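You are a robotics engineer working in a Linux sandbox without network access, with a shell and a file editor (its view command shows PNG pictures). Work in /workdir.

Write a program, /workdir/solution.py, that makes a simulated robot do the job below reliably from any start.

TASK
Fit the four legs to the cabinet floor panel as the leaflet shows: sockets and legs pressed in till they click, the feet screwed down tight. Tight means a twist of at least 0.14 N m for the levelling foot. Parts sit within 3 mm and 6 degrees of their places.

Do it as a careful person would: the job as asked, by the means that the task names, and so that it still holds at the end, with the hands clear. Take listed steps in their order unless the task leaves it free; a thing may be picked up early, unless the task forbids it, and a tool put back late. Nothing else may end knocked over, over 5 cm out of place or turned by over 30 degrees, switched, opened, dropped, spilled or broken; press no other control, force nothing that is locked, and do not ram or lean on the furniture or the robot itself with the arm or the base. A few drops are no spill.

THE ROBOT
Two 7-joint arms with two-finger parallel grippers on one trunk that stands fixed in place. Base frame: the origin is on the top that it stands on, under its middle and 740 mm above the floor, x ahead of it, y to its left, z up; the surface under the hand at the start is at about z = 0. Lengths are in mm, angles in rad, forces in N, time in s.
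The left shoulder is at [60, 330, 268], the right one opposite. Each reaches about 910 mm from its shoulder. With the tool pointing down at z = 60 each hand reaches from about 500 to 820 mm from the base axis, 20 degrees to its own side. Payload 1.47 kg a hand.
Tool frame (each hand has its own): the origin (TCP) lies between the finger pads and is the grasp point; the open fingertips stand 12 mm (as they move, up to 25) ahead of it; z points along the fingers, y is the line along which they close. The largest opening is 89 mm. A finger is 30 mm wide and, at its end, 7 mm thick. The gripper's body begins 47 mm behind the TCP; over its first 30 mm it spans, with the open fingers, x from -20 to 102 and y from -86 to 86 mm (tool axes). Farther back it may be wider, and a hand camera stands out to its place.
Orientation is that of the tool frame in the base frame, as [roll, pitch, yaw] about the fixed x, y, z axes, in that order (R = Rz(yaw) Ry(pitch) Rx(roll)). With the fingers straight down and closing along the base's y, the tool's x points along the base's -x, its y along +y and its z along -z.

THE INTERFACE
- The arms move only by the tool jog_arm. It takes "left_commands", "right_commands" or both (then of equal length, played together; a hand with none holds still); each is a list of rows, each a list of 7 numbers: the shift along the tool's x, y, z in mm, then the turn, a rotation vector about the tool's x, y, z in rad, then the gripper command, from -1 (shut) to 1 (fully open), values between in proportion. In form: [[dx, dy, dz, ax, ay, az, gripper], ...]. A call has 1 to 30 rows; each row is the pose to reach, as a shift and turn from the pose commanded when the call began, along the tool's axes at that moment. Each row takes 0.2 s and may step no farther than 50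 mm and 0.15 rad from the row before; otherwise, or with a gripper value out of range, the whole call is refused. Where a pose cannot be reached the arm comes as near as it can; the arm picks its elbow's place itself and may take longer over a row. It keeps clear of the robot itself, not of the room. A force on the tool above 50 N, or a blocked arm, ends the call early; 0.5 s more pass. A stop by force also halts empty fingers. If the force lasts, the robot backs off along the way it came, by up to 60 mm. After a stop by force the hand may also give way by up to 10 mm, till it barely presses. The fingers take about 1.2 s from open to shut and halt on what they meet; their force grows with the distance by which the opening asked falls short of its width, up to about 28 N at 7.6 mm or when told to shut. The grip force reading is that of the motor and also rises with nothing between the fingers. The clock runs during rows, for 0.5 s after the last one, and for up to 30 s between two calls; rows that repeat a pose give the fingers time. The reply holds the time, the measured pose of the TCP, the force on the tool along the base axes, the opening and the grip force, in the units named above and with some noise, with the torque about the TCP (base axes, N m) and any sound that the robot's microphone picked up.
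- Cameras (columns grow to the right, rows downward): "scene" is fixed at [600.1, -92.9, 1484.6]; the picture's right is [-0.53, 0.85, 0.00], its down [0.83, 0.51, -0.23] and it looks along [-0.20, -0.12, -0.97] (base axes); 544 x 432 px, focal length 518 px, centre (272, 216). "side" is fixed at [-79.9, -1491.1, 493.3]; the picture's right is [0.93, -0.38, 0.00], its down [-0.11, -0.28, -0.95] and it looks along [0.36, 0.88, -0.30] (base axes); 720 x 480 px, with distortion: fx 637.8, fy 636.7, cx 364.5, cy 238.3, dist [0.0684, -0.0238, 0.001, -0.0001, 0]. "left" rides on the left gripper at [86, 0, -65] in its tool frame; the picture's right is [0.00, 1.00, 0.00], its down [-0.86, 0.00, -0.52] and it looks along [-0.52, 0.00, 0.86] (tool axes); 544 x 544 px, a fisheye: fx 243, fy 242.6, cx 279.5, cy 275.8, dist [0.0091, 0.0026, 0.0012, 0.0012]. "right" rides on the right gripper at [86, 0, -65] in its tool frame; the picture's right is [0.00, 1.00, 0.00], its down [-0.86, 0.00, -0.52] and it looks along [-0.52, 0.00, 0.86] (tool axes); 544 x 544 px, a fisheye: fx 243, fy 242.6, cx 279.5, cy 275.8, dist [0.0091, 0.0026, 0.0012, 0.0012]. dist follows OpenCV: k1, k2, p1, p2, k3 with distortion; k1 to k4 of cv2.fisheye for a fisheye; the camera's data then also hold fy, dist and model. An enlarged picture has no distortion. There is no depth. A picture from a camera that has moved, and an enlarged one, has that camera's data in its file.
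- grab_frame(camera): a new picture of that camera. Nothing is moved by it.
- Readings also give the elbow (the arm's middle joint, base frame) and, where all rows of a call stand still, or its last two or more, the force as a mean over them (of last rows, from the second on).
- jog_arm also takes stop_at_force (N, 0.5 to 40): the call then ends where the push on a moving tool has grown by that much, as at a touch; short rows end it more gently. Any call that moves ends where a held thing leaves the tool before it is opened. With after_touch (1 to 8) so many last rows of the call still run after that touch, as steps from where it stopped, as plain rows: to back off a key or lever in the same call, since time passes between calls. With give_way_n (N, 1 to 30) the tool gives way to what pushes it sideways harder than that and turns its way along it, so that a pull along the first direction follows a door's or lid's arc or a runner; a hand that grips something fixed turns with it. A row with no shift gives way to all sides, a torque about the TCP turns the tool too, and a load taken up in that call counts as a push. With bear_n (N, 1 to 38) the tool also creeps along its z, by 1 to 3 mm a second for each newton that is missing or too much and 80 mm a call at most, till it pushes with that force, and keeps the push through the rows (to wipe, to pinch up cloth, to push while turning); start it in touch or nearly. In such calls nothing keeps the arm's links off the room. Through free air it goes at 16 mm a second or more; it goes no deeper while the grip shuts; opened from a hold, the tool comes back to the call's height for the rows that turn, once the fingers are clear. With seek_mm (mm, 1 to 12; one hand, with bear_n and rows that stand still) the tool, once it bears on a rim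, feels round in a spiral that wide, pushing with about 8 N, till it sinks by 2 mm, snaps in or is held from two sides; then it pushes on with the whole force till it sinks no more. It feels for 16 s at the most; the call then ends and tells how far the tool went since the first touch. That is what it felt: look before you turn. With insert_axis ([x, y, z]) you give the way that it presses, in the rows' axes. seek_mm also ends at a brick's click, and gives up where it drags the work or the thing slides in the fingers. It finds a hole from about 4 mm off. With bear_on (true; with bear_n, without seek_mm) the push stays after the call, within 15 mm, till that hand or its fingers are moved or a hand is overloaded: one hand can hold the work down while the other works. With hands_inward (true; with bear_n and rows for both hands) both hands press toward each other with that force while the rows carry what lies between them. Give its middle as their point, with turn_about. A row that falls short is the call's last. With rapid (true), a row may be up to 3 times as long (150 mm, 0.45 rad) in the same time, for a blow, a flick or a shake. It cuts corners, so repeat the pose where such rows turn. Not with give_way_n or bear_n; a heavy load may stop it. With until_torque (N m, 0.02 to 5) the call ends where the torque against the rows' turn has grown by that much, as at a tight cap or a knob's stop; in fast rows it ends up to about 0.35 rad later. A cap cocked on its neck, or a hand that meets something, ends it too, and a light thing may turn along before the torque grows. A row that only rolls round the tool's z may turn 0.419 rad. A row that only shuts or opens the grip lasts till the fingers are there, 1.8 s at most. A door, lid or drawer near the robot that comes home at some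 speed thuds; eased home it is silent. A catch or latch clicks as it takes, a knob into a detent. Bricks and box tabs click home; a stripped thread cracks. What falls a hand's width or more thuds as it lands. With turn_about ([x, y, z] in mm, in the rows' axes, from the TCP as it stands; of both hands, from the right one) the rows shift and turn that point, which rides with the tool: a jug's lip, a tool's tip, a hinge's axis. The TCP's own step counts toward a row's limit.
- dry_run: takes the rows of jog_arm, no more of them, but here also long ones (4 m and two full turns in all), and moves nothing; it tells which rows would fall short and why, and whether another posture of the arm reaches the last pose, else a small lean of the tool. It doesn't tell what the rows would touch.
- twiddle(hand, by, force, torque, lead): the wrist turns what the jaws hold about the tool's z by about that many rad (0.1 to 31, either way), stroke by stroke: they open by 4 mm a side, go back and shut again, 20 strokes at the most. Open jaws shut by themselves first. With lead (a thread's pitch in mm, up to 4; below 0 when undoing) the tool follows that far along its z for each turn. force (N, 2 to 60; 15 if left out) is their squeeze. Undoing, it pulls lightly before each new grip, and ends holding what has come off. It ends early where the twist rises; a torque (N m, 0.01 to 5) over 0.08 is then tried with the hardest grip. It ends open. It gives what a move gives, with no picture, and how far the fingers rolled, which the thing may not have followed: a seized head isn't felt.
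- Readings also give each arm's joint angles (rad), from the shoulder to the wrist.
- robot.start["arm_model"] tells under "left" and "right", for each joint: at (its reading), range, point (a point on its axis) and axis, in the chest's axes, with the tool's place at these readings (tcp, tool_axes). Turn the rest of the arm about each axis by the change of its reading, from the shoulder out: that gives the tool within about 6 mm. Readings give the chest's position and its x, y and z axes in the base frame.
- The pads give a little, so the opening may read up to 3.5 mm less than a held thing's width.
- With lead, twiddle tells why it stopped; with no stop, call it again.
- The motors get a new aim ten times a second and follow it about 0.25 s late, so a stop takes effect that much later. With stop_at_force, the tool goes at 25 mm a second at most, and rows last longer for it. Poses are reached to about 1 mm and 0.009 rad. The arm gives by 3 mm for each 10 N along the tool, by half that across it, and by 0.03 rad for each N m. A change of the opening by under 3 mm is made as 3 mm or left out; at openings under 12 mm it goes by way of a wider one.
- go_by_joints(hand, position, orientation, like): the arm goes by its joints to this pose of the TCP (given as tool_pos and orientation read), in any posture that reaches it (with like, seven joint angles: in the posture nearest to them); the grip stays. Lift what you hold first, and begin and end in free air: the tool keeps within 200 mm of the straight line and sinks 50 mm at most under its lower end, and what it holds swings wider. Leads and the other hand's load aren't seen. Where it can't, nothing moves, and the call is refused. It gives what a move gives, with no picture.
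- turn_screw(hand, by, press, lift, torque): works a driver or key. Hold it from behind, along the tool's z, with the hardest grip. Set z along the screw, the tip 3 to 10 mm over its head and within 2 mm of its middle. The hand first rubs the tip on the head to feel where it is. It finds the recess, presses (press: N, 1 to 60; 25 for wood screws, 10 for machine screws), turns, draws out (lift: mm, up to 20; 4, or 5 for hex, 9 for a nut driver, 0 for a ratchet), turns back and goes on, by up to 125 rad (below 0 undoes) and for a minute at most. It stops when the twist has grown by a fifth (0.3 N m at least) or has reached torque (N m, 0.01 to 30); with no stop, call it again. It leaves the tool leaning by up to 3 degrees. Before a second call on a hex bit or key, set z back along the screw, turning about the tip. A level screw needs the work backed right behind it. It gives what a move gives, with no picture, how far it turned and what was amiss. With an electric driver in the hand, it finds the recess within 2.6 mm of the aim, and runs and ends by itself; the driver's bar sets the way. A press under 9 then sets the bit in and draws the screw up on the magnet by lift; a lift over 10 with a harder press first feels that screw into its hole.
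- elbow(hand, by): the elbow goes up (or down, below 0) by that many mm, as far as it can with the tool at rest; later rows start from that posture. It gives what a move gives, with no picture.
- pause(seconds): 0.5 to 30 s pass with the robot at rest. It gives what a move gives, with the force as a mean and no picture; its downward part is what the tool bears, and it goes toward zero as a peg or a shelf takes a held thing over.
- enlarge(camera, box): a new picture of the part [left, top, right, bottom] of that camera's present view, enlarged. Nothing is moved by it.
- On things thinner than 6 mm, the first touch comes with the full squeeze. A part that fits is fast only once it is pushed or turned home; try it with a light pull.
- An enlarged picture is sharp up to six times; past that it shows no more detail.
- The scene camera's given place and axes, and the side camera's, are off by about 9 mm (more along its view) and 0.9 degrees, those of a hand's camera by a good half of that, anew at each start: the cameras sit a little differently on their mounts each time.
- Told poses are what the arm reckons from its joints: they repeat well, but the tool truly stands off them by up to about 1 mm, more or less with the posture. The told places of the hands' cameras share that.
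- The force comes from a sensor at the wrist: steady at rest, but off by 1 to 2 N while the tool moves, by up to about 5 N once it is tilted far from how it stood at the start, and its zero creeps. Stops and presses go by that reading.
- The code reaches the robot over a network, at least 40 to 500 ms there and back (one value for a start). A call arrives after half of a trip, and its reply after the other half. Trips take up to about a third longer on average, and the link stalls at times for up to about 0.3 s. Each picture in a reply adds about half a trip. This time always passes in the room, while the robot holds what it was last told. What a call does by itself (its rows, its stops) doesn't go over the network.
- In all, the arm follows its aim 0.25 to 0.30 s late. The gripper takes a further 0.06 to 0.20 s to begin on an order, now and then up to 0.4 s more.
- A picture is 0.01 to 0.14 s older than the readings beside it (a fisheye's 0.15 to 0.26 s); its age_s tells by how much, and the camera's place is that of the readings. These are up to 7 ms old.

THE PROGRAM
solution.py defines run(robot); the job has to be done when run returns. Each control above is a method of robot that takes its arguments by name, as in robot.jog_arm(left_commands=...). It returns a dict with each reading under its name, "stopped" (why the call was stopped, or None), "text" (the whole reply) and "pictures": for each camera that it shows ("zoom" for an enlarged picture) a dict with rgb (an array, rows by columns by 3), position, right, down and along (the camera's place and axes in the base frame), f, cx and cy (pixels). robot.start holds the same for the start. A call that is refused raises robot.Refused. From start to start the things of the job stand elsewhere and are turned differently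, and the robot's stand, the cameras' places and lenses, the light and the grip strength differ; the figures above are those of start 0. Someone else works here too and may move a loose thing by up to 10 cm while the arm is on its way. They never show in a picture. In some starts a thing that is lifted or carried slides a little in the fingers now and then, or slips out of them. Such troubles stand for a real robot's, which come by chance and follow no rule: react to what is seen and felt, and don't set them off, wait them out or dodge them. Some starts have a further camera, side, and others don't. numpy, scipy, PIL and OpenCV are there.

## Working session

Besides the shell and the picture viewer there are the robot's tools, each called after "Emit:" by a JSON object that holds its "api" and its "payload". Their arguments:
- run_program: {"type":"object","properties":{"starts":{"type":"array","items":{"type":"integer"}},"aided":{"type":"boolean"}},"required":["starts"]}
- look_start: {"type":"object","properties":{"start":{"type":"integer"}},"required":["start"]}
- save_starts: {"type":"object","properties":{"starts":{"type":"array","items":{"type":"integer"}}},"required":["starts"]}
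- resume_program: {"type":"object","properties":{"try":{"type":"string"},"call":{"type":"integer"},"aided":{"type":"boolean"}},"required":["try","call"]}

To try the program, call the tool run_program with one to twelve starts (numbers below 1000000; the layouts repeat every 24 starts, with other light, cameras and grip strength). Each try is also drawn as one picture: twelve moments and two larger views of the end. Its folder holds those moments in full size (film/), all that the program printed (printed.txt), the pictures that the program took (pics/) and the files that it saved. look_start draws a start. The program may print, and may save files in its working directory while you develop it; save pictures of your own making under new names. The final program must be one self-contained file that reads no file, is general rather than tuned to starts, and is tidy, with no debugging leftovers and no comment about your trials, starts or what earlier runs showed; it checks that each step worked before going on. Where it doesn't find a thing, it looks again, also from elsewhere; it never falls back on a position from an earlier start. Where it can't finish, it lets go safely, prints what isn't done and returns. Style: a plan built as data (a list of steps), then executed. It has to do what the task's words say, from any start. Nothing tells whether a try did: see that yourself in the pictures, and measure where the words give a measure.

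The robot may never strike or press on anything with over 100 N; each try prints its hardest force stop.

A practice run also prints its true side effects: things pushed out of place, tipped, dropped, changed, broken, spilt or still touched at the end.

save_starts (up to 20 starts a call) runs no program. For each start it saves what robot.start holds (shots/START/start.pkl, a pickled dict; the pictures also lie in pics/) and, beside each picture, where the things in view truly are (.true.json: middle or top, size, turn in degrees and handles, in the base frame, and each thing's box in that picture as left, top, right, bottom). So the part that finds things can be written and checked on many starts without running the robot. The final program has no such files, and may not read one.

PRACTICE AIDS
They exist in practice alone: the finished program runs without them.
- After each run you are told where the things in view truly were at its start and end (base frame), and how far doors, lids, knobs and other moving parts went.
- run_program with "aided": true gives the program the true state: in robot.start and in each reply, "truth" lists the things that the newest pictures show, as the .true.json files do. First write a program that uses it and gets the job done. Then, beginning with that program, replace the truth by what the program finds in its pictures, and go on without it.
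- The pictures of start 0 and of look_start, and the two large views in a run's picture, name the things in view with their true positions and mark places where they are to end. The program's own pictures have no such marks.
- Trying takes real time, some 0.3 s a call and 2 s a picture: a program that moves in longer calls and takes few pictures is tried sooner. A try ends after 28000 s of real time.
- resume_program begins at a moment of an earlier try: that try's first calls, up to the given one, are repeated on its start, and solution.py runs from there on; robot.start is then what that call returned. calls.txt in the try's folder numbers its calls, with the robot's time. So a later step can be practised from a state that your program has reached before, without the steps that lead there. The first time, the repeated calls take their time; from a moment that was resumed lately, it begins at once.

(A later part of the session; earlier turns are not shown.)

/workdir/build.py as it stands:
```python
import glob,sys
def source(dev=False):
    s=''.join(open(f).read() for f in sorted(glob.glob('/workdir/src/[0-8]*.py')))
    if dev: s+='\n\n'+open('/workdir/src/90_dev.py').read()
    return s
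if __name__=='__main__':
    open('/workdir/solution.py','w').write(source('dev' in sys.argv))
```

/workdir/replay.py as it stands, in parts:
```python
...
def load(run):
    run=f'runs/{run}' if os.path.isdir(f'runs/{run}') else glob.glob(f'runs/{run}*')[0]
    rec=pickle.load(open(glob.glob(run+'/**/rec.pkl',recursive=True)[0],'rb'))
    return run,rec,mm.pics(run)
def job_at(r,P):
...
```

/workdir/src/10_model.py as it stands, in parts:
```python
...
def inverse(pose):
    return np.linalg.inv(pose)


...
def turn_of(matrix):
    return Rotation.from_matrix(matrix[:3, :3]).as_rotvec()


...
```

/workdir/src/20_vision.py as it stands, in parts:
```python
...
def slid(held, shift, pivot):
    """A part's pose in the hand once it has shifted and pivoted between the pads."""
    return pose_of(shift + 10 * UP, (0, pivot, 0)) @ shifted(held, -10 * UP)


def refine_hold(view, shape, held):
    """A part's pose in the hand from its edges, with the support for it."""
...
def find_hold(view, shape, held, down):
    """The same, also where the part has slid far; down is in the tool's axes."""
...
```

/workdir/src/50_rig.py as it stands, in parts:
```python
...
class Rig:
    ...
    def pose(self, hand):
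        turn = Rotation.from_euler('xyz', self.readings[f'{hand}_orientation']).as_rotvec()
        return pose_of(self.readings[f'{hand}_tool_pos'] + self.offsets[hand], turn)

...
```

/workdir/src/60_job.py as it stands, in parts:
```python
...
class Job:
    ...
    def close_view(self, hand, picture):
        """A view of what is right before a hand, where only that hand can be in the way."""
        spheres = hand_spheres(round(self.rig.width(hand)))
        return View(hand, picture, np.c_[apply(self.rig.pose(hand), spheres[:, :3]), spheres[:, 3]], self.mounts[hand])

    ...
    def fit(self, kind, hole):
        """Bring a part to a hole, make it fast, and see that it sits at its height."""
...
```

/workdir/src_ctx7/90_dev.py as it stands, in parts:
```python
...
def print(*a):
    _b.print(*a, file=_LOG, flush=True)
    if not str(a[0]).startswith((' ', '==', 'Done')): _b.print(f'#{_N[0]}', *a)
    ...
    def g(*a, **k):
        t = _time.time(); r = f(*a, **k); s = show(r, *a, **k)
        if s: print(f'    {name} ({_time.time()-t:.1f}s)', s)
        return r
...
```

View /workdir/m1.png

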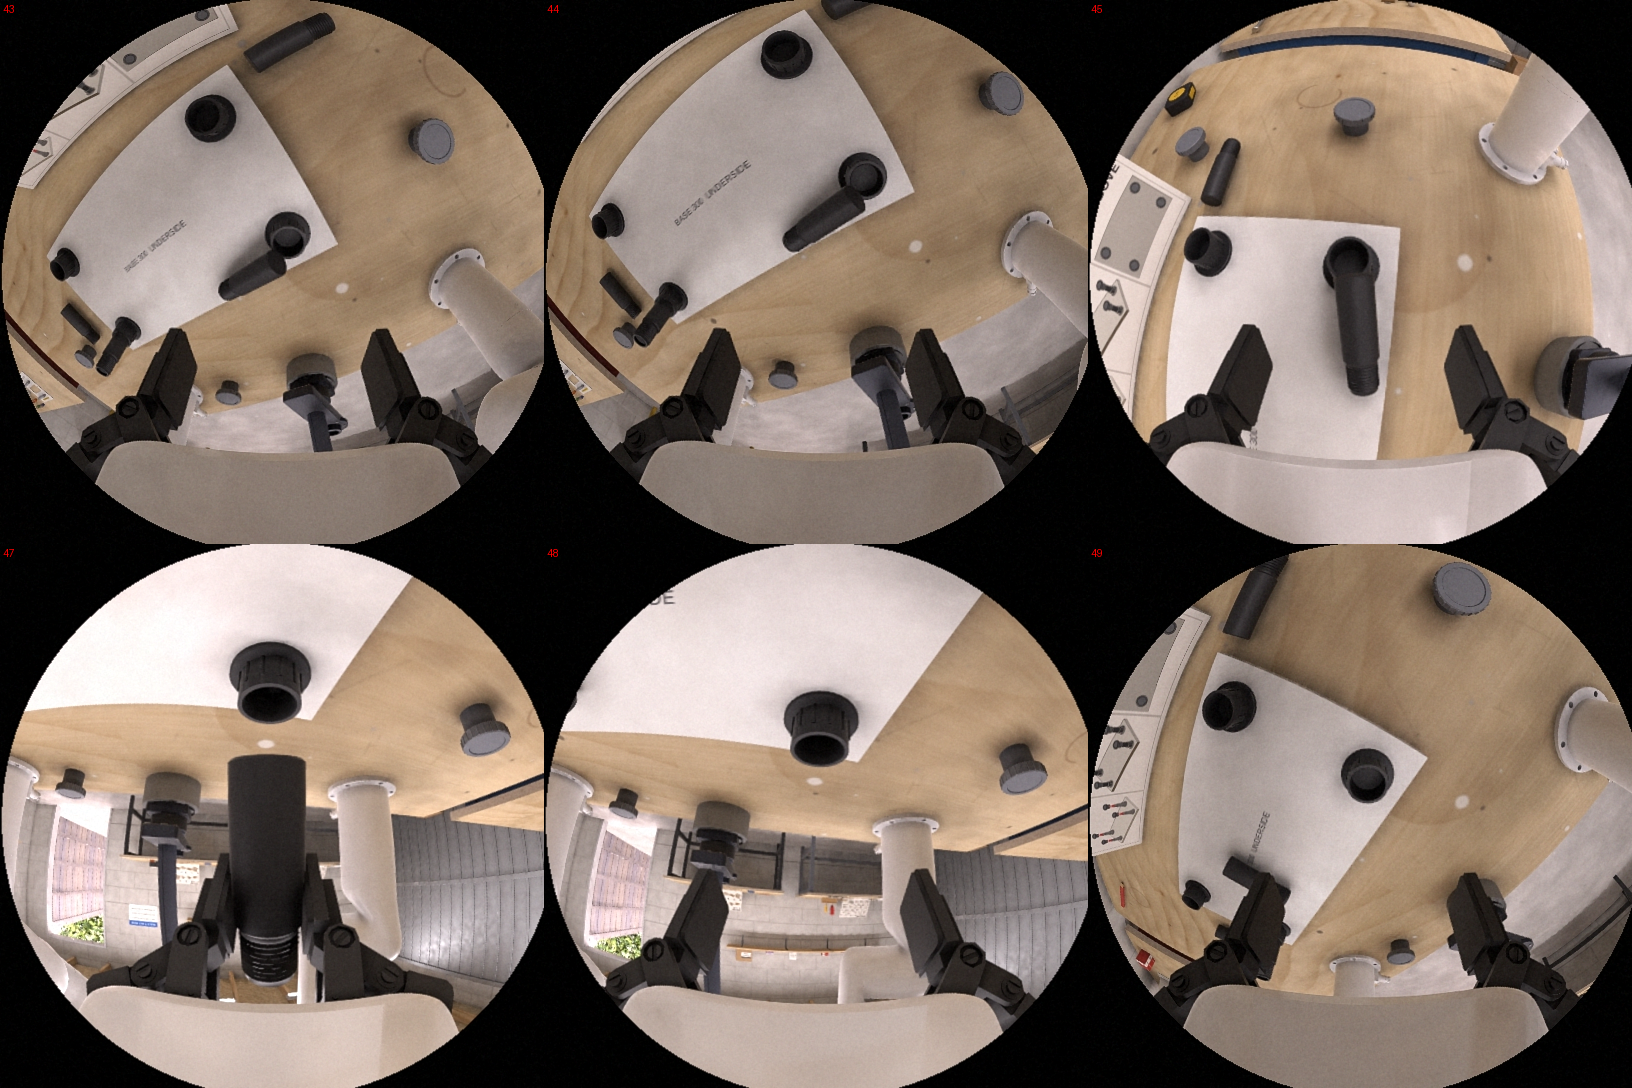

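```bash
cd /workdir && cat > t_h3.py <<'E'
exec(open('replay.py').read().split("if __name__")[0])
run,rec,P=load('036_start83')
r=[x for x in rec if x['n']==47][0]
j,pic=job_at(r,P); hand,part,g=j.load; v=j.close_view(hand,pic)
down=-j.rig.pose(hand)[2,:3]; res=[]
for dx in (-18,-12,-6,0,6,12,18):
  for dz in (-18,-12,-6,0,6,12,18):
    for pv in (-.4,-.2,0,.2,.4):
        f=refine_hold(v,part.shape,slid(g.pose,np.array([dx,0,dz]),pv))
        res.append((f[1],f[2],dx,dz,pv,f[0][:3,3]-g.pose[:3,3],np.degrees(turn_of(f[0]@inverse(g.pose))[1])))
res.sort(key=lambda x:-x[0]); print(down)
for x in res[:12]: print(x)
E
python3 t_h3.py
```

```text
[ 0.71 -0.    0.71]
(np.float64(0.5605583866481625), np.float64(30.830711265648937), 0, -6, 0.4, array([ 18.61,  -0.37, -23.47]), np.float64(19.97138682192578))
(np.float64(0.560014469945135), np.float64(30.800795846982425), 0, -12, 0.4, array([ 20.12,   0.25, -27.05]), np.float64(22.069382264885657))
(np.float64(0.5393169479429875), np.float64(29.662432136864307), 6, -12, 0.4, array([ 20.49,   0.28, -27.66]), np.float64(22.33923640436758))
(np.float64(0.5218290520587334), np.float64(28.178768811171604), 6, -6, 0.4, array([ 19.66,   0.03, -25.71]), np.float64(21.440506541722055))
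(np.float64(0.5034828447933357), np.float64(22.15324517090677), 12, -18, 0.2, array([ 18.05,   0.23, -27.14]), np.float64(12.749076762737868))
(np.float64(0.48957188857062256), np.float64(26.92645387138424), 12, -6, 0.4, array([ 20.54,   0.24, -27.03]), np.float64(22.235166926250148))
(np.float64(0.4774974542600348), np.float64(22.442380350221637), 6, -18, 0.2, array([ 17.69,   0.2 , -26.79]), np.float64(12.641746785392394))
(np.float64(0.4313222272692975), np.float64(24.15404472708066), 12, -12, 0.2, array([ 17.7 ,   0.26, -24.72]), np.float64(14.693792859734167))
(np.float64(0.41882207275113875), np.float64(23.03521400131263), 6, -12, 0.2, array([ 17.24,   0.28, -22.03]), np.float64(15.78435841443))
(np.float64(0.403753864223785), np.float64(23.821477989203316), 6, 0, 0.2, array([11.98,  0.13, -9.53]), np.float64(9.08133228640405))
(np.float64(0.40051518307861494), np.float64(21.627819886245206), 12, -12, 0.4, array([ 25.97,   0.33, -25.46]), np.float64(19.251572752590107))
(np.float64(0.3814204381366649), np.float64(21.740964973789897), 6, -6, 0.2, array([ 14.37,  -0.05, -13.83]), np.float64(12.51868813026519))
```

```bash
cd /workdir && cat > t_h3.py <<'E'
exec(open('replay.py').read().split("if __name__")[0])
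def wide(view, shape, held, down):
    found = refine_hold(view, shape, held)
    if found[1] < 0.7:
        across = np.cross(down, (0, 1, 0))
        fits = [refine_hold(view, shape, slid(held, slide * down * (1, 0, 1) + aside * across, pivot))
                for slide in (0, 6, 12, 18) for pivot in (-0.4, -0.2, 0, 0.2, 0.4) for aside in ((0,) if found[1] > 0.45 else (0, -9, 9))]
        best = max(fits, key=lambda fit: fit[1] * (fit[2] > 20))
        if best[1] > max(found[1] + 0.2, 0.5) and best[2] > 20:
            return refine_hold(view, shape, best[0]),best[1]
        return found,best[1]
    return found,0
n=0
for name in sys.argv[1:]:
    run,rec,P=load(name)
    for r in rec:
        if not r['load']: continue
        j,pic=job_at(r,P); hand,part,g=j.load; v=j.close_view(hand,pic); n+=1
        down=-j.rig.pose(hand)[2,:3]
        if refine_hold(v,part.shape,g.pose)[1]>0.45: continue
        a=find_hold(v,part.shape,g.pose,down); b,bs=wide(v,part.shape,g.pose,down)
        print(name,r['n'],part.kind,'old %.2f'%a[1],a[0][:3,3]-g.pose[:3,3],'new %.2f (%.2f)'%(b[1],bs),b[0][:3,3]-g.pose[:3,3],'%.0f'%np.degrees(turn_of(b[0]@inverse(g.pose))[1]),flush=True)
print(n)
E
export OMP_NUM_THREADS=1 OPENBLAS_NUM_THREADS=1; python3 t_h3.py $(ls runs | grep -e ^034 -e ^036) > p1.txt & python3 t_h3.py $(ls runs | grep -e ^023 -e ^022) > p2.txt; wait; cat p1.txt p2.txt
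```

```text
034_start81 33 leg old 0.80 [-14.79   0.4   12.6 ] new 0.84 (0.83) [-13.96   0.4   11.68] -11
034_start82 49 foot old 0.28 [1.52 0.24 2.18] new 0.51 (0.51) [-14.27   0.44  12.12] -10
036_start81 25 socket old 0.10 [-3.88 -0.23 -1.64] new 0.10 (0.02) [-3.88 -0.23 -1.64] -2
036_start81 39 leg old 0.02 [ 2.11 -0.04 -0.08] new 0.02 (0.00) [ 2.11 -0.04 -0.08] 1
036_start81 105 foot old 0.43 [-1.36 -0.03 -1.42] new 0.43 (0.47) [-1.36 -0.03 -1.42] -3
036_start83 47 leg old 0.25 [ 1.53 -0.07  0.39] new 0.58 (0.56) [ 20.1    0.22 -26.81] 22
192
022_start37 31 leg old 0.39 [-0.87  0.67  1.62] new 0.39 (0.58) [-0.87  0.67  1.62] -0
023_start49 32 leg old 0.04 [ 0.55 -0.01  0.08] new 0.04 (0.02) [ 0.55 -0.01  0.08] 0
023_start53 38 leg old 0.08 [-0.51 -0.01  0.25] new 0.08 (0.06) [-0.51 -0.01  0.25] -0
023_start64 36 leg old 0.11 [ 3.87  0.15 -0.32] new 0.11 (0.02) [ 3.87  0.15 -0.32] 2
023_start64 42 leg old 0.06 [ 4.22  0.26 -0.93] new 0.06 (0.00) [ 4.22  0.26 -0.93] 2
287
```

```bash
cd /workdir; ls; wc -l src/*.py; cat src/60_job.py
```

```text
ba2.py
ba_test.py
build.py
cam.py
dg.py
edit.py
hook_drop.py
hook_push.py
in1.pkl
in2.pkl
kin.py
lg.sh
m1.png
m2.png
m3.png
m4.png
maps.png
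maps.py
meas.py
mm.py
montage.py
ov.py
ov2.py
p1.txt
p2.txt
p3.txt
pics
replay.py
runs
shots
solution.py
src
src_ctx4
src_ctx5
src_ctx6
src_ctx7
start0
stats1.py
t_col.py
t_dbg.py
t_drop.py
t_find.py
t_h3.py
t_hold.py
t_hold2.py
t_hole.py
t_in.py
t_insp.py
t_kin.py
t_mast.py
t_parts.py
t_plan.py
t_rec.py
t_self.py
t_tmp.py
t_world.py
truth.py
util.py
worlds.pkl
   499 src/10_model.py
   379 src/20_vision.py
   165 src/30_parts.py
   555 src/40_plan.py
    84 src/50_rig.py
   586 src/60_job.py
    87 src/90_dev.py
  2355 total
# ------------------------------------------------------------------- the job

NEAR = 340.0        # a part that was seen from nearer than this can be taken
TOUCH = 5.0         # N
PUSH = 38.0         # N
MOST_TURN = 32.0    # a foot is tight after about three turns
Load = namedtuple('Load', 'hand part grasp')


class Job:
    """The steps of the plan. Each checks its result, and raises Setback if it is wanting."""

    def __init__(self, robot):
        self.rig, self.scene = Rig(robot), Scene()
        self.planner = Planner(self.scene, self.rig)
        self.mounts = {camera: np.zeros(6) for camera in (*HANDS, 'scene')}
        self.load = None
        self.seen = np.zeros(GRID.shape[:2], bool)
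        self.doubts = []
        self.early_views = [self.view(camera, robot.start['pictures'][camera]) for camera in self.mounts]

    # Looking

    def body(self, hand):
        if self.load and self.load.hand == hand:
            return Body(hand, self.rig.width(hand), part_spheres(self.load.part.shape, self.load.grasp.pose))
        return Body(hand, self.rig.width(hand))

    def view(self, camera, picture):
        spheres = [self.body(hand).spheres(self.rig.joints(hand)) for hand in HANDS]
        spheres += [beads(start, end, radius) for start, end, radius in fixed_cylinders() if end[2] > 20]
        return View(camera, picture, np.concatenate(spheres), self.mounts[camera])

    def close_view(self, hand, picture):
        """A view of what is right before a hand, where only that hand can be in the way."""
        spheres = hand_spheres(round(self.rig.width(hand)))
        return View(hand, picture, np.c_[apply(self.rig.pose(hand), spheres[:, :3]), spheres[:, 3]], self.mounts[hand])

    def look(self, camera):
        return self.view(camera, self.rig.picture(camera))

    def map_room(self):
        scene, views = self.scene, self.early_views
        scene.bench = find_bench(views)
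        scene.panel = find_panel(views, scene.inset(scene.bench, BENCH, at_height(GRID, 0)) > 100)
        scene.leaflet, scene.bench = find_leaflet(views, scene)

    def follow_panel(self, view):
        """Bring the panel's pose up to date; tells whether this view shows it well."""
        scene = self.scene
        view.hide(view.hull(scene.leaflet_corners()))
        panel, support, hits = fit = refine_panel(view, scene, scene.panel, (12, 6, 3, 2))
        if support < 0.6 and hits > 50 * support:
            guess = find_panel([view, self.look('scene')], length(GRID - scene.panel[:2, 3]) < 160)
            guess = guess @ flat_pose(0, 0, np.pi * round((yaw_of(scene.panel) - yaw_of(guess)) / np.pi))
            other = refine_panel(view, scene, guess, (24, 14, 6, 3, 2))
            panel, support, hits = other if other[1] > support + 0.05 else fit
        moved = length(apply(panel, HOLES) - apply(scene.panel, HOLES)).max()
        if support < (0.4 if moved < 5 else 0.45 if moved < 12 else 0.6) or hits * support < 20:
            return False
        scene.panel = panel
        return True

    def notice(self, view):
        """Bring the list of loose parts up to date."""
        scene, eye = self.scene, view.pose[:3, 3]
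        finder = PartFinder(view, scene)
        cells = at_height(GRID, 20)
        shown = view.sample(finder.known, view.project(cells)) & (length(cells - eye) < 0.8 * SIGHT)
        self.seen |= shown
        gone = [part for part in scene.loose
                if length(part.middle - eye) < max(part.distance, 0.8 * SIGHT) and finder.is_gone(part)]
        scene.loose = [part for part in scene.loose if part not in gone and part.kind in finder.kinds]
        scene.clutter += [xy for xy in finder.clutter() if all(length(xy - old) > 40 for old in scene.clutter)]
        for xy in scene.clutter:
            finder.explain(CLUTTER, flat_pose(*xy, 0))
        parts, doubts = finder.search(SIGHT)
        for part in parts:
            same = [old for old in scene.loose if old.overlaps(part)]
            plausible = part.distance < NEAR or scene.inset(scene.bench, BENCH, part.middle) > 10
            if plausible and all(part.distance < max(old.distance, NEAR * old.is_like(part)) for old in same):
                part.failures = max((old.failures for old in same), default=0)
                scene.loose = [old for old in scene.loose if old not in same] + [part]
        doubts += [part.middle for part in gone if part.distance < SIGHT]
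        self.doubts += [doubt for doubt in doubts if scene.inset(scene.bench, BENCH, doubt) > 10]

    def check_holes(self, view):
        """A part that slips out over a hole may drop into it; it is then made fast there."""
        scene, finder = self.scene, PartFinder(view, self.scene)
        for hole, fitted in enumerate(scene.fitted):
            if len(fitted) == len(SHAPES) or length(scene.hole_pose(hole)[:3, 3] - view.pose[:3, 3]) > 1.3 * NEAR:
                continue
            kind = list(SHAPES)[len(fitted)]
            fitted.append(kind)
            error, support = seat_error(view, scene, hole)
            part = Part(kind, 0, scene.hole_pose(hole, SEAT[kind] + error))
            shown, filled = finder.shares(part)[:2]
            if support > 0.35 and shown > 0.15 and filled > 0.7 and -3 < error < ENTRY[kind] - SEAT[kind] + 3:
                scene.loose = [other for other in scene.loose if not other.overlaps(part)]
                raise Setback(f'a {kind} has dropped into hole {hole + 1}')
            fitted.pop()

    def observe(self, hand):
        view = self.look(hand)
        if self.follow_panel(view):
            self.check_holes(view)
        self.notice(view)

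    def visit(self, point, heights=(170, 240)):
        """Look at a place with the hand that gets there best, if one does."""
        planner, options = self.planner, []
        for hand in HANDS:
            station = planner.viewpoint(hand, point, heights)
            if station:
                cost = station.cost + 0.5 * self.is_parked(hand) + 3 * (not planner.is_handy(hand, station.low))
                options.append((cost, hand, station.low))
        for _, hand, posture in sorted(options, key=lambda option: option[0]):
            with suppress(NoWay):
                self.go_empty(hand, posture)
                return self.observe(hand)

    def unseen_place(self):
        """The middle of the largest stretch of bench that has not been looked at, or None."""
        scene, cells = self.scene, at_height(GRID, 0)
        possible = (scene.inset(scene.bench, BENCH, cells) > 40) & (scene.inset(scene.leaflet, LEAFLET, cells) < 0)
        reach = np.minimum(*(length(GRID - shoulder(hand)[:2]) for hand in HANDS))
        possible &= (reach > 70) & (reach < 950) & (length(GRID) > 60)
        unseen = cv2.erode((possible & ~self.seen).astype(np.float32), disc(1))
        amount = cv2.GaussianBlur(unseen, (0, 0), 7) * unseen * np.exp(-length(cells - scene.panel[:3, 3]) / 400)
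        return cells.reshape(-1, 3)[np.argmax(amount)] if amount.any() else None

    def lacks(self, kind):
        """Whether too few parts of a kind are known, or none that could be taken."""
        needed = self.scene.needed(kind)
        known = [part for part in self.scene.loose if part.kind == kind and part.distance < 0.8 * SIGHT]
        return needed > 0 and (len(known) < needed or all(part.failures >= 3 for part in known))

    def search(self, kinds):
        """Look round till all the parts of these kinds are known."""
        scene, visited = self.scene, []
        if any(map(self.lacks, kinds)):
            # Where there are too many of a kind, one of them has been mistaken.
            for part in scene.loose:
                if sum(other.kind == part.kind for other in scene.loose) > scene.needed(part.kind):
                    part.distance = max(part.distance, 0.8 * SIGHT)
        for _ in range(16):
            if not any(map(self.lacks, kinds)):
                return
            known = [part.middle for part in scene.loose if part.distance < 0.8 * SIGHT]
            leads = [part.middle for part in scene.loose if part.distance >= 0.8 * SIGHT]
            leads += [doubt for doubt in self.doubts if all(length(doubt - place) > 60 for place in known)]
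            leads = [lead for lead in leads if all(length(lead - place) > 70 for place in visited)]
            last = self.rig.pose(min(HANDS, key=self.is_parked))[:3, 3]
            place = min(leads, key=lambda lead: length(lead - last)) if leads else self.unseen_place()
            if place is None:
                self.seen[:] = False
                break
            visited.append(place)
            self.seen |= length(GRID - place[:2]) < 50
            self.visit(place)
            self.doubts = [doubt for doubt in self.doubts if length(doubt - place) > 70]

    # Moving

    def confirm(self, hand, reply):
        """Make sure that a move through free air went through, and that the load is still in the hand."""
        if reply['stopped']:
            self.rig.call('pause', seconds=1.0)
        self.confirm_load(hand)
        if reply['stopped']:
            raise Setback(f"the {hand} arm stopped: {reply['stopped']}")

    def confirm_load(self, hand):
        if self.load and self.load.hand == hand and self.rig.width(hand) < self.load.grasp.width - 8:
            kind = self.load.part.kind
            self.release(hand)
            self.seen[:] = False
            self.doubts = [self.rig.pose(hand)[:3, 3] * (1, 1, 0)]
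            raise Setback(f'a {kind} has slipped out of the {hand} hand')

    def travel(self, hand, goal):
        """Go to a posture by a clear way, which is planned anew where the arm strays from it."""
        rig, body = self.rig, self.body(hand)

        def stray(posture):
            return length(body.centres(rig.joints(hand)) - body.centres(posture))

        for _ in range(6):
            if stray(goal).max() < 6:
                return
            route = self.planner.route(body, goal)
            for stop in [stop for a, b in zip(route, route[1:]) for stop in pieces(hand, a, b)]:
                self.confirm(hand, rig.go(hand, stop))
                if stray(stop).max() > 60:
                    break
            if stray(goal)[body.link == 7].max() < 15 and stray(goal).max() < 150:
                return
        self.planner.barred[hand].append(goal)
        raise Setback(f'the {hand} arm does not take up the posture asked for')

    def is_parked(self, hand):
        return np.abs(self.rig.joints(hand) - self.planner.parking[hand]).max() < 0.3

    def park(self, hand):
        if not self.is_parked(hand):
            self.travel(hand, self.planner.parking[hand])

    def go_empty(self, hand, goal):
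        """Bring a hand to a posture and open it, with the other one out of its way."""
        self.park(OTHER[hand])
        self.travel(hand, goal)
        if self.rig.openings[hand] < OPEN:
            self.rig.grip(hand, OPEN)

    def release(self, hand):
        if self.load:
            self.load = None
            self.rig.grip(hand, min(self.rig.width(hand) + 16, OPEN))

    def let_go(self, hand, back):
        self.release(hand)
        # After a press the commanded pose lies deep in the work, so the first row has to be long.
        self.confirm(hand, self.rig.shift(hand, back, stride=48))

    # Handling

    def sight(self, hand, pick, planned):
        """See a part afresh from above it, and from elsewhere too if that view is not clear."""
        scene = self.scene

        def sighting():
            part = next((part for part in scene.loose if part.overlaps(planned)), None)
            if not part:
                raise Setback(f'the {planned.kind} is not where it was')
            return part

        self.go_empty(hand, pick.high)
        planned.distance = np.inf
        self.observe(hand)
        if not sighting().is_like(planned):
            sighting().distance = max(sighting().distance, 1.4 * NEAR)
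        if sighting().distance > NEAR:
            self.visit(sighting().middle, (130, 180))
            if planned in scene.loose:
                scene.loose.remove(planned)
            if sighting().distance > NEAR * (1 + planned.failures / 2):
                raise Setback(f'the {planned.kind} is not clearly seen')
            self.go_empty(hand, pick.high)
        return sighting()

    def close_on(self, hand, goal, back, width, opening):
        """Come round a part of this width and grip it; tells whether that worked, and backs off if not."""
        rig = self.rig
        rig.openings[hand] = opening
        rig.move(hand, shifted(goal, 0.6 * back), stride=10)
        if not rig.move(hand, goal, stop_at_force=TOUCH + 1)['stopped']:
            rig.grip(hand, 0.0)
            if abs(rig.width(hand) - width) < 4.5:
                rig.clicked = False
                return True
        rig.grip(hand, max(opening, rig.width(hand)))
        rig.move(hand, shifted(goal, back))
        rig.grip(hand, OPEN)
        return False

    def take(self, transfer):
        rig, scene, planner = self.rig, self.scene, self.planner
        hand, planned, grasp, pick = transfer.hand, transfer.part, transfer.grasp, transfer.pick
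        planned.failures += 1
        part = self.sight(hand, pick, planned)
        change = part.pose @ inverse(planned.pose)
        goal = change @ pick.pose
        if (part.kind != planned.kind or length(part.middle - planned.middle) > 25 or length(turn_of(change)) > 0.3
                or planner.hand_gaps([goal], [pick.back], (grasp.width, transfer.opening),
                                     planner.solids(hand, skip_part=part)).min() < 0):
            part.failures -= 0.5
            raise Setback(f'the {part.kind} has to be taken in another way')
        if not self.close_on(hand, goal, pick.back, grasp.width, transfer.opening):
            part.distance = 1.4 * NEAR
            self.observe(hand)
            raise Setback(f'the fingers did not get round the {part.kind}')
        # The fingers centre the part between them.
        held = inverse(rig.pose(hand)) @ part.pose
        held = pose_of((held[0, 3], 0, held[2, 3]), (0, np.arctan2(held[0, 2], held[2, 2]), 0))
        scene.loose.remove(part)
        self.load = Load(hand, part, grasp._replace(pose=held))
        self.confirm(hand, rig.shift(hand, pick.back, stride=20))

    def nudge(self, nudge):
        """Push a part aside with the fingers, or roll it closer under their edges."""
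        rig, hand, planned, pick = self.rig, nudge.hand, nudge.part, nudge.pick
        part = self.sight(hand, pick, planned)
        if length(part.pose[:3, 3] - planned.pose[:3, 3]) > 15:
            return
        goal = shifted(pick.pose, part.middle - planned.middle)
        rig.openings[hand] = nudge.opening
        rig.move(hand, shifted(goal, 0.5 * pick.back), stride=6)
        if nudge.bearing:
            if rig.move(hand, shifted(goal, -6 * UP), stride=3, stop_at_force=TOUCH - 2)['stopped']:
                rig.bear(hand, TOUCH - 1, rows=20, shift=nudge.shift)
        elif not rig.move(hand, goal, stop_at_force=TOUCH)['stopped']:
            rig.shift(hand, nudge.shift, stride=4, stop_at_force=TOUCH)
        self.let_go(hand, pick.back)
        part.distance = 1.2 * NEAR
        rig.grip(hand, OPEN)
        self.observe(hand)

    def put_down(self, place):
        rig, (hand, part, grasp) = self.rig, self.load
        self.travel(hand, place.high)
        rig.move(hand, shifted(place.pose, -4 * UP), stop_at_force=TOUCH)
        self.confirm_load(hand)
        part.pose = place.pose @ grasp.pose
        part.rest = int(np.argmin(np.abs(np.sin(RESTS[part.kind]) - part.pose[2, 2])))
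        part.distance, part.failures = 1.2 * NEAR, 0
        self.scene.loose.append(part)
        self.let_go(hand, place.back)

    def fetch(self, kind, hole):
        """Get a part into a hand that can fit it, moving it about first where need be; returns where that works."""
        for _ in range(7):
            self.search([kind])
            transfer = self.planner.transfer(kind, hole)
            if isinstance(transfer, Nudge):
                self.nudge(transfer)
                continue
            self.take(transfer)
            if transfer.spot is None:
                return transfer.place
            self.put_down(transfer.place)
        raise Setback(f'no {kind} has come to lie handy')

    def check_hold(self, picture):
        """See how the load sits between the fingers."""
        hand, part, grasp = self.load
        self.confirm_load(hand)
        view = self.close_view(hand, picture)
        held, support, hits = find_hold(view, part.shape, grasp.pose, -self.rig.pose(hand)[2, :3])
        if part.kind == 'leg':
            end_for_end = pose_of(part.shape[-1][1] * UP, (0, np.pi, 0))
            turned, turned_support, turned_hits = refine_hold(view, part.shape, grasp.pose @ end_for_end)
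            if turned_support > support + 0.15 and turned_hits > 15:
                self.load = Load(hand, part, grasp._replace(pose=turned))
                raise Setback('the leg is held the wrong way round')
        if support > 0.45 and hits > 15:
            self.load = Load(hand, part, grasp._replace(pose=held))

    def aim(self, hole):
        """Look at hole and load; returns the tool's pose that holds the part upright there, its end at height 0."""
        rig, hand = self.rig, self.load.hand
        picture = rig.picture(hand)
        self.check_hold(picture)
        if not self.follow_panel(self.view(hand, picture)):
            raise Setback('the panel is not where it was')
        pose = upright(rig.pose(hand) @ self.load.grasp.pose, UP)
        pose[:3, 3] = self.scene.hole_pose(hole)[:3, 3]
        return pose @ inverse(self.load.grasp.pose)

    def insert(self, place, hole):
        """Lower the load into a hole, feeling for it where need be."""
        rig, (hand, part, _) = self.rig, self.load
        entry = ENTRY[part.kind]

        def depth():
            self.confirm_load(hand)
            return entry - (rig.pose(hand) @ self.load.grasp.pose)[2, 3]

        for _ in range(4):
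            self.travel(hand, place.high)
            goal = self.aim(hole)
            if length(goal[:2, 3] - place.pose[:2, 3]) < 20 and length(turn_of(inverse(goal) @ place.pose)) < 0.2:
                rig.move(hand, shifted(goal, (entry + 35) * UP), stride=10)
                if not rig.move(hand, shifted(goal, (entry + 5) * UP), stop_at_force=TOUCH)['stopped']:
                    rig.move(hand, shifted(goal, (entry + 4) * UP))
                    rig.move(hand, shifted(goal, (SEAT[part.kind] - 3) * UP), stride=3, stop_at_force=TOUCH)
                if -4 < depth() < 5:
                    rig.bear(hand, 10, rows=8)
                if -4 < depth() < 5:
                    rig.bear(hand, 10 if part.kind == 'foot' else PUSH, seek_mm=5)
                if depth() > 5:
                    return
                self.confirm(hand, rig.shift(hand, 50 * UP, stride=48))
            place = self.planner.hole_station(hand, part.kind, hole, self.load.grasp)
            if not place:
                break
        raise Setback(f'the {part.kind} does not go into hole {hole + 1}')

    def press(self, hand):
        """Press the load down till it clicks; tells whether it did."""
        for force in (0.7 * PUSH, PUSH, PUSH):
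            if not self.rig.clicked:
                self.rig.bear(hand, force, rows=15)
        return self.rig.clicked

    def screw(self, hand, hole):
        """Turn the foot between the fingers stroke by stroke; tells whether it got tight."""
        rig = self.rig
        start, stroke = self.planner.stroke(hand, hole, rig.joints(hand))
        place, turned, lean = rig.pose(hand)[:3, 3], 0.0, 0.0
        outward = level(np.arctan2(*(place - shoulder(hand))[1::-1]))
        lowest = SEAT['foot'] + grasp_of(Part('foot', 0, np.eye(4)), 0.0).pose[2, 3]
        self.release(hand)
        while turned < MOST_TURN:
            self.confirm(hand, rig.roll(hand, start))
            pose = rig.pose(hand)
            goal = upright(pose, -np.cos(lean) * UP - np.sin(lean) * outward)
            goal[:3, 3] = *place[:2], max(place[2] - turned * THREAD_PITCH / (2 * np.pi), lowest)
            if length(goal[:3, 3] - pose[:3, 3]) > 2.5 or length(goal[:3, 2] - pose[:3, 2]) > 0.045 - lean / 2:
                self.confirm(hand, rig.move(hand, goal))
            stroke = max(stroke, SHORT_STROKE)
            reply = rig.call('twiddle', hand=hand, by=stroke, force=20, torque=TIGHT, lead=THREAD_PITCH)
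            rig.openings[hand] = max(rig.width(hand), GRIPS['foot'][0][0] + 12)
            turned += max(reply.get('fingers rolled', stroke), SHORT_STROKE)
            if reply['stopped'] and 'no room' not in reply['stopped']:
                return 'rose to the torque' in reply['stopped']
            if reply['stopped']:
                # Shorter strokes, and a slight lean away from the arm's base, give the wrist room.
                rig.grip(hand, rig.openings[hand])
                start, stroke = self.planner.stroke(hand, hole, rig.joints(hand))
                start, stroke = start + MIRROR[hand][1] * stroke / 4, stroke / 2
                lean = min(lean + 0.03, 0.06)
        return False

    def take_in_hole(self, kind, hole):
        """Grip from above a part that stands in its hole already, and ease it down."""
        rig, scene = self.rig, self.scene
        part = Part(kind, 0, scene.hole_pose(hole, SEAT[kind]))
        grasp = grasp_of(part, 0.0)
        places = [(self.planner.hole_station(hand, kind, hole, grasp), hand) for hand in HANDS]
        if not any(place for place, _ in places):
            raise Setback(f'no hand reaches hole {hole + 1} from above')
        place, hand = min((option for option in places if option[0]), key=lambda option: option[0].cost)
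        self.go_empty(hand, place.high)
        rig.shift(hand, 35 * UP)
        error = self.inspect(hand, kind, hole)
        goal = shifted(place.pose, (*(scene.hole_pose(hole) - place.pose)[:2, 3], max(error or 0, 0)))
        if not self.close_on(hand, goal, place.back + 35 * UP, grasp.width, grasp.width + 16):
            raise Setback(f'the fingers did not get round the {kind} in hole {hole + 1}')
        self.load = Load(hand, part, grasp)
        rig.bear(hand, 10, rows=10)

    def inspect(self, hand, kind, hole):
        """Look at a part that was just put into a hole; returns how far it stands over its seat, or None if unclear."""
        scene = self.scene
        self.rig.grip(hand, OPEN)
        picture = self.rig.picture(hand)
        view = self.view(hand, picture)
        self.follow_panel(view)
        error, support = seat_error(self.close_view(hand, picture), scene, hole)
        scene.fitted[hole].remove(kind)
        if support > 0.4 or not PartFinder(view, scene).is_gone(Part(kind, 0, scene.hole_pose(hole, SEAT[kind]))):
            scene.fitted[hole].append(kind)
        self.notice(view)
        if kind not in scene.fitted[hole]:
            raise Setback(f'the {kind} has not stayed in hole {hole + 1}')
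        return error if support > 0.5 else None

    # The steps

    def survey(self):
        """Turn each hand once round to find the bench, the leaflet and the panel; then park the arms."""
        rig, planner = self.rig, self.planner
        self.map_room()
        for hand in HANDS:
            rise = planner.rise_to_turn(hand)
            if rise is not None:
                self.confirm(hand, rig.shift(hand, rise * UP))
                for last_joint in np.array([2.35, 0.8, -0.8, -2.35]) * np.copysign(1, rig.joints(hand)[6]):
                    self.confirm(hand, rig.roll(hand, last_joint))
                    self.early_views.append(self.look(hand))
        self.map_room()
        planner.choose_parking()
        for hand in sorted(HANDS, key=lambda hand: -length(rig.pose(hand)[:3, 3] - shoulder(OTHER[hand]))):
            self.park(hand)
        self.early_views.append(self.look('scene'))
        self.map_room()

    def calibrate(self, hand):
        """Find how a hand's camera sits on its mount, by looking at the panel from all sides."""
        scene = self.scene
        holes = apply(scene.panel, HOLES)
        middle, nearest = holes.mean(0), holes[np.argmin(length(holes - shoulder(hand)))]
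        target = middle + (nearest - middle) * np.clip((length((middle - shoulder(hand))[:2]) - 430) / 200, 0, 1)
        views = []
        for quarter, heights in enumerate(((150, 190), (220, 260)) * 2):
            station = self.planner.viewpoint(hand, target, heights, quarter * np.pi / 2 + np.array([-0.3, 0, 0.3]))
            if station:
                self.go_empty(hand, station.low)
                views.append(self.look(hand))
                views[-1].hide(views[-1].hull(scene.leaflet_corners()))
        if not views:
            raise Setback(f'the {hand} hand does not get to see the panel')
        mount, panel, support, hits = calibrate(views, scene)
        if support < 0.55 or hits < 120:
            self.early_views = self.early_views[-8:] + views + [self.look('scene')]
            self.map_room()
            raise Setback(f'the {hand} camera does not find the edges of the panel')
        self.mounts[hand], scene.panel = mount, panel
        self.early_views += views
        for view in self.early_views:
            view.mount(self.mounts[view.camera])
        scene.leaflet = find_leaflet(self.early_views, scene)[0]

    def find_parts(self):
        while self.early_views:
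            view = self.early_views.pop()
            if view.camera in HANDS:
                view.hide(view.hull(self.scene.leaflet_corners()))
                self.notice(view)
        self.search(SHAPES)

    def fit(self, kind, hole):
        """Bring a part to a hole, make it fast, and see that it sits at its height."""
        scene = self.scene
        self.recover()
        again = kind in scene.fitted[hole]
        if again:
            self.take_in_hole(kind, hole)
        else:
            self.insert(self.fetch(kind, hole), hole)
            scene.fitted[hole].append(kind)
        hand = self.load.hand
        # A part that was home already gives no second click.
        fast = self.screw(hand, hole) if kind == 'foot' else self.press(hand) or again
        self.let_go(hand, 95 * UP)
        error = self.inspect(hand, kind, hole)
        if error is not None and error > 2.5:
            raise Setback(f'the {kind} stands {error:.0f} mm over its seat in hole {hole + 1}')
        if not fast:
            raise Setback(f'the {kind} in hole {hole + 1} is not fast')

    def clear_hands(self):
        for hand in sorted(HANDS, key=self.is_parked):
            self.park(hand)

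    def recover(self):
        """After a setback, put down whatever is in the hand."""
        if self.load:
            place = self.planner.refuge(*self.load)
            if not place:
                raise Setback(f'there is no place for the {self.load.part.kind}')
            self.put_down(place)

    def give_up(self):
        """Lower what is still in the hand till it touches, let go of it, and take the hands away."""
        if self.load:
            hand = self.load.hand
            self.rig.shift(hand, -self.rig.pose(hand)[2, 3] * UP, stop_at_force=TOUCH)
            self.let_go(hand, HOVER * UP)
        self.clear_hands()


Step = namedtuple('Step', 'text action arguments')
PLAN = [
    Step('find the panel', Job.survey, ()),
    *(Step(f'calibrate the {hand} camera', Job.calibrate, (hand,)) for hand in HANDS),
    Step('find the parts', Job.find_parts, ()),
    *(Step(f'press in socket {hole + 1}', Job.fit, ('socket', hole)) for hole in range(len(HOLES))),
    *(Step(f'press in leg {hole + 1}', Job.fit, ('leg', hole)) for hole in range(len(HOLES))),
    *(Step(f'screw down foot {hole + 1}', Job.fit, ('foot', hole)) for hole in range(len(HOLES))),
    Step('take the hands away', Job.clear_hands, ()),
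]
STAND_DOWN = [Step('put down the load', Job.recover, ()), Step('let go', Job.give_up, ())]
ATTEMPTS = 10


def carry_out(job, step):
    """Try a step till it works; tells whether it did."""
    for _ in range(ATTEMPTS):
        try:
            step.action(job, *step.arguments)
            return True
        except (Setback, ValueError, cv2.error) as setback:
            print(f'{step.text}: {setback}')
    return False


def run(robot):
    job = Job(robot)
    for number, step in enumerate(PLAN):
        if not carry_out(job, step):
            for last_step in STAND_DOWN:
                carry_out(job, last_step)
            print('Not done:', '; '.join(step.text for step in PLAN[number:]))
            return
        print('Done:', step.text)
```

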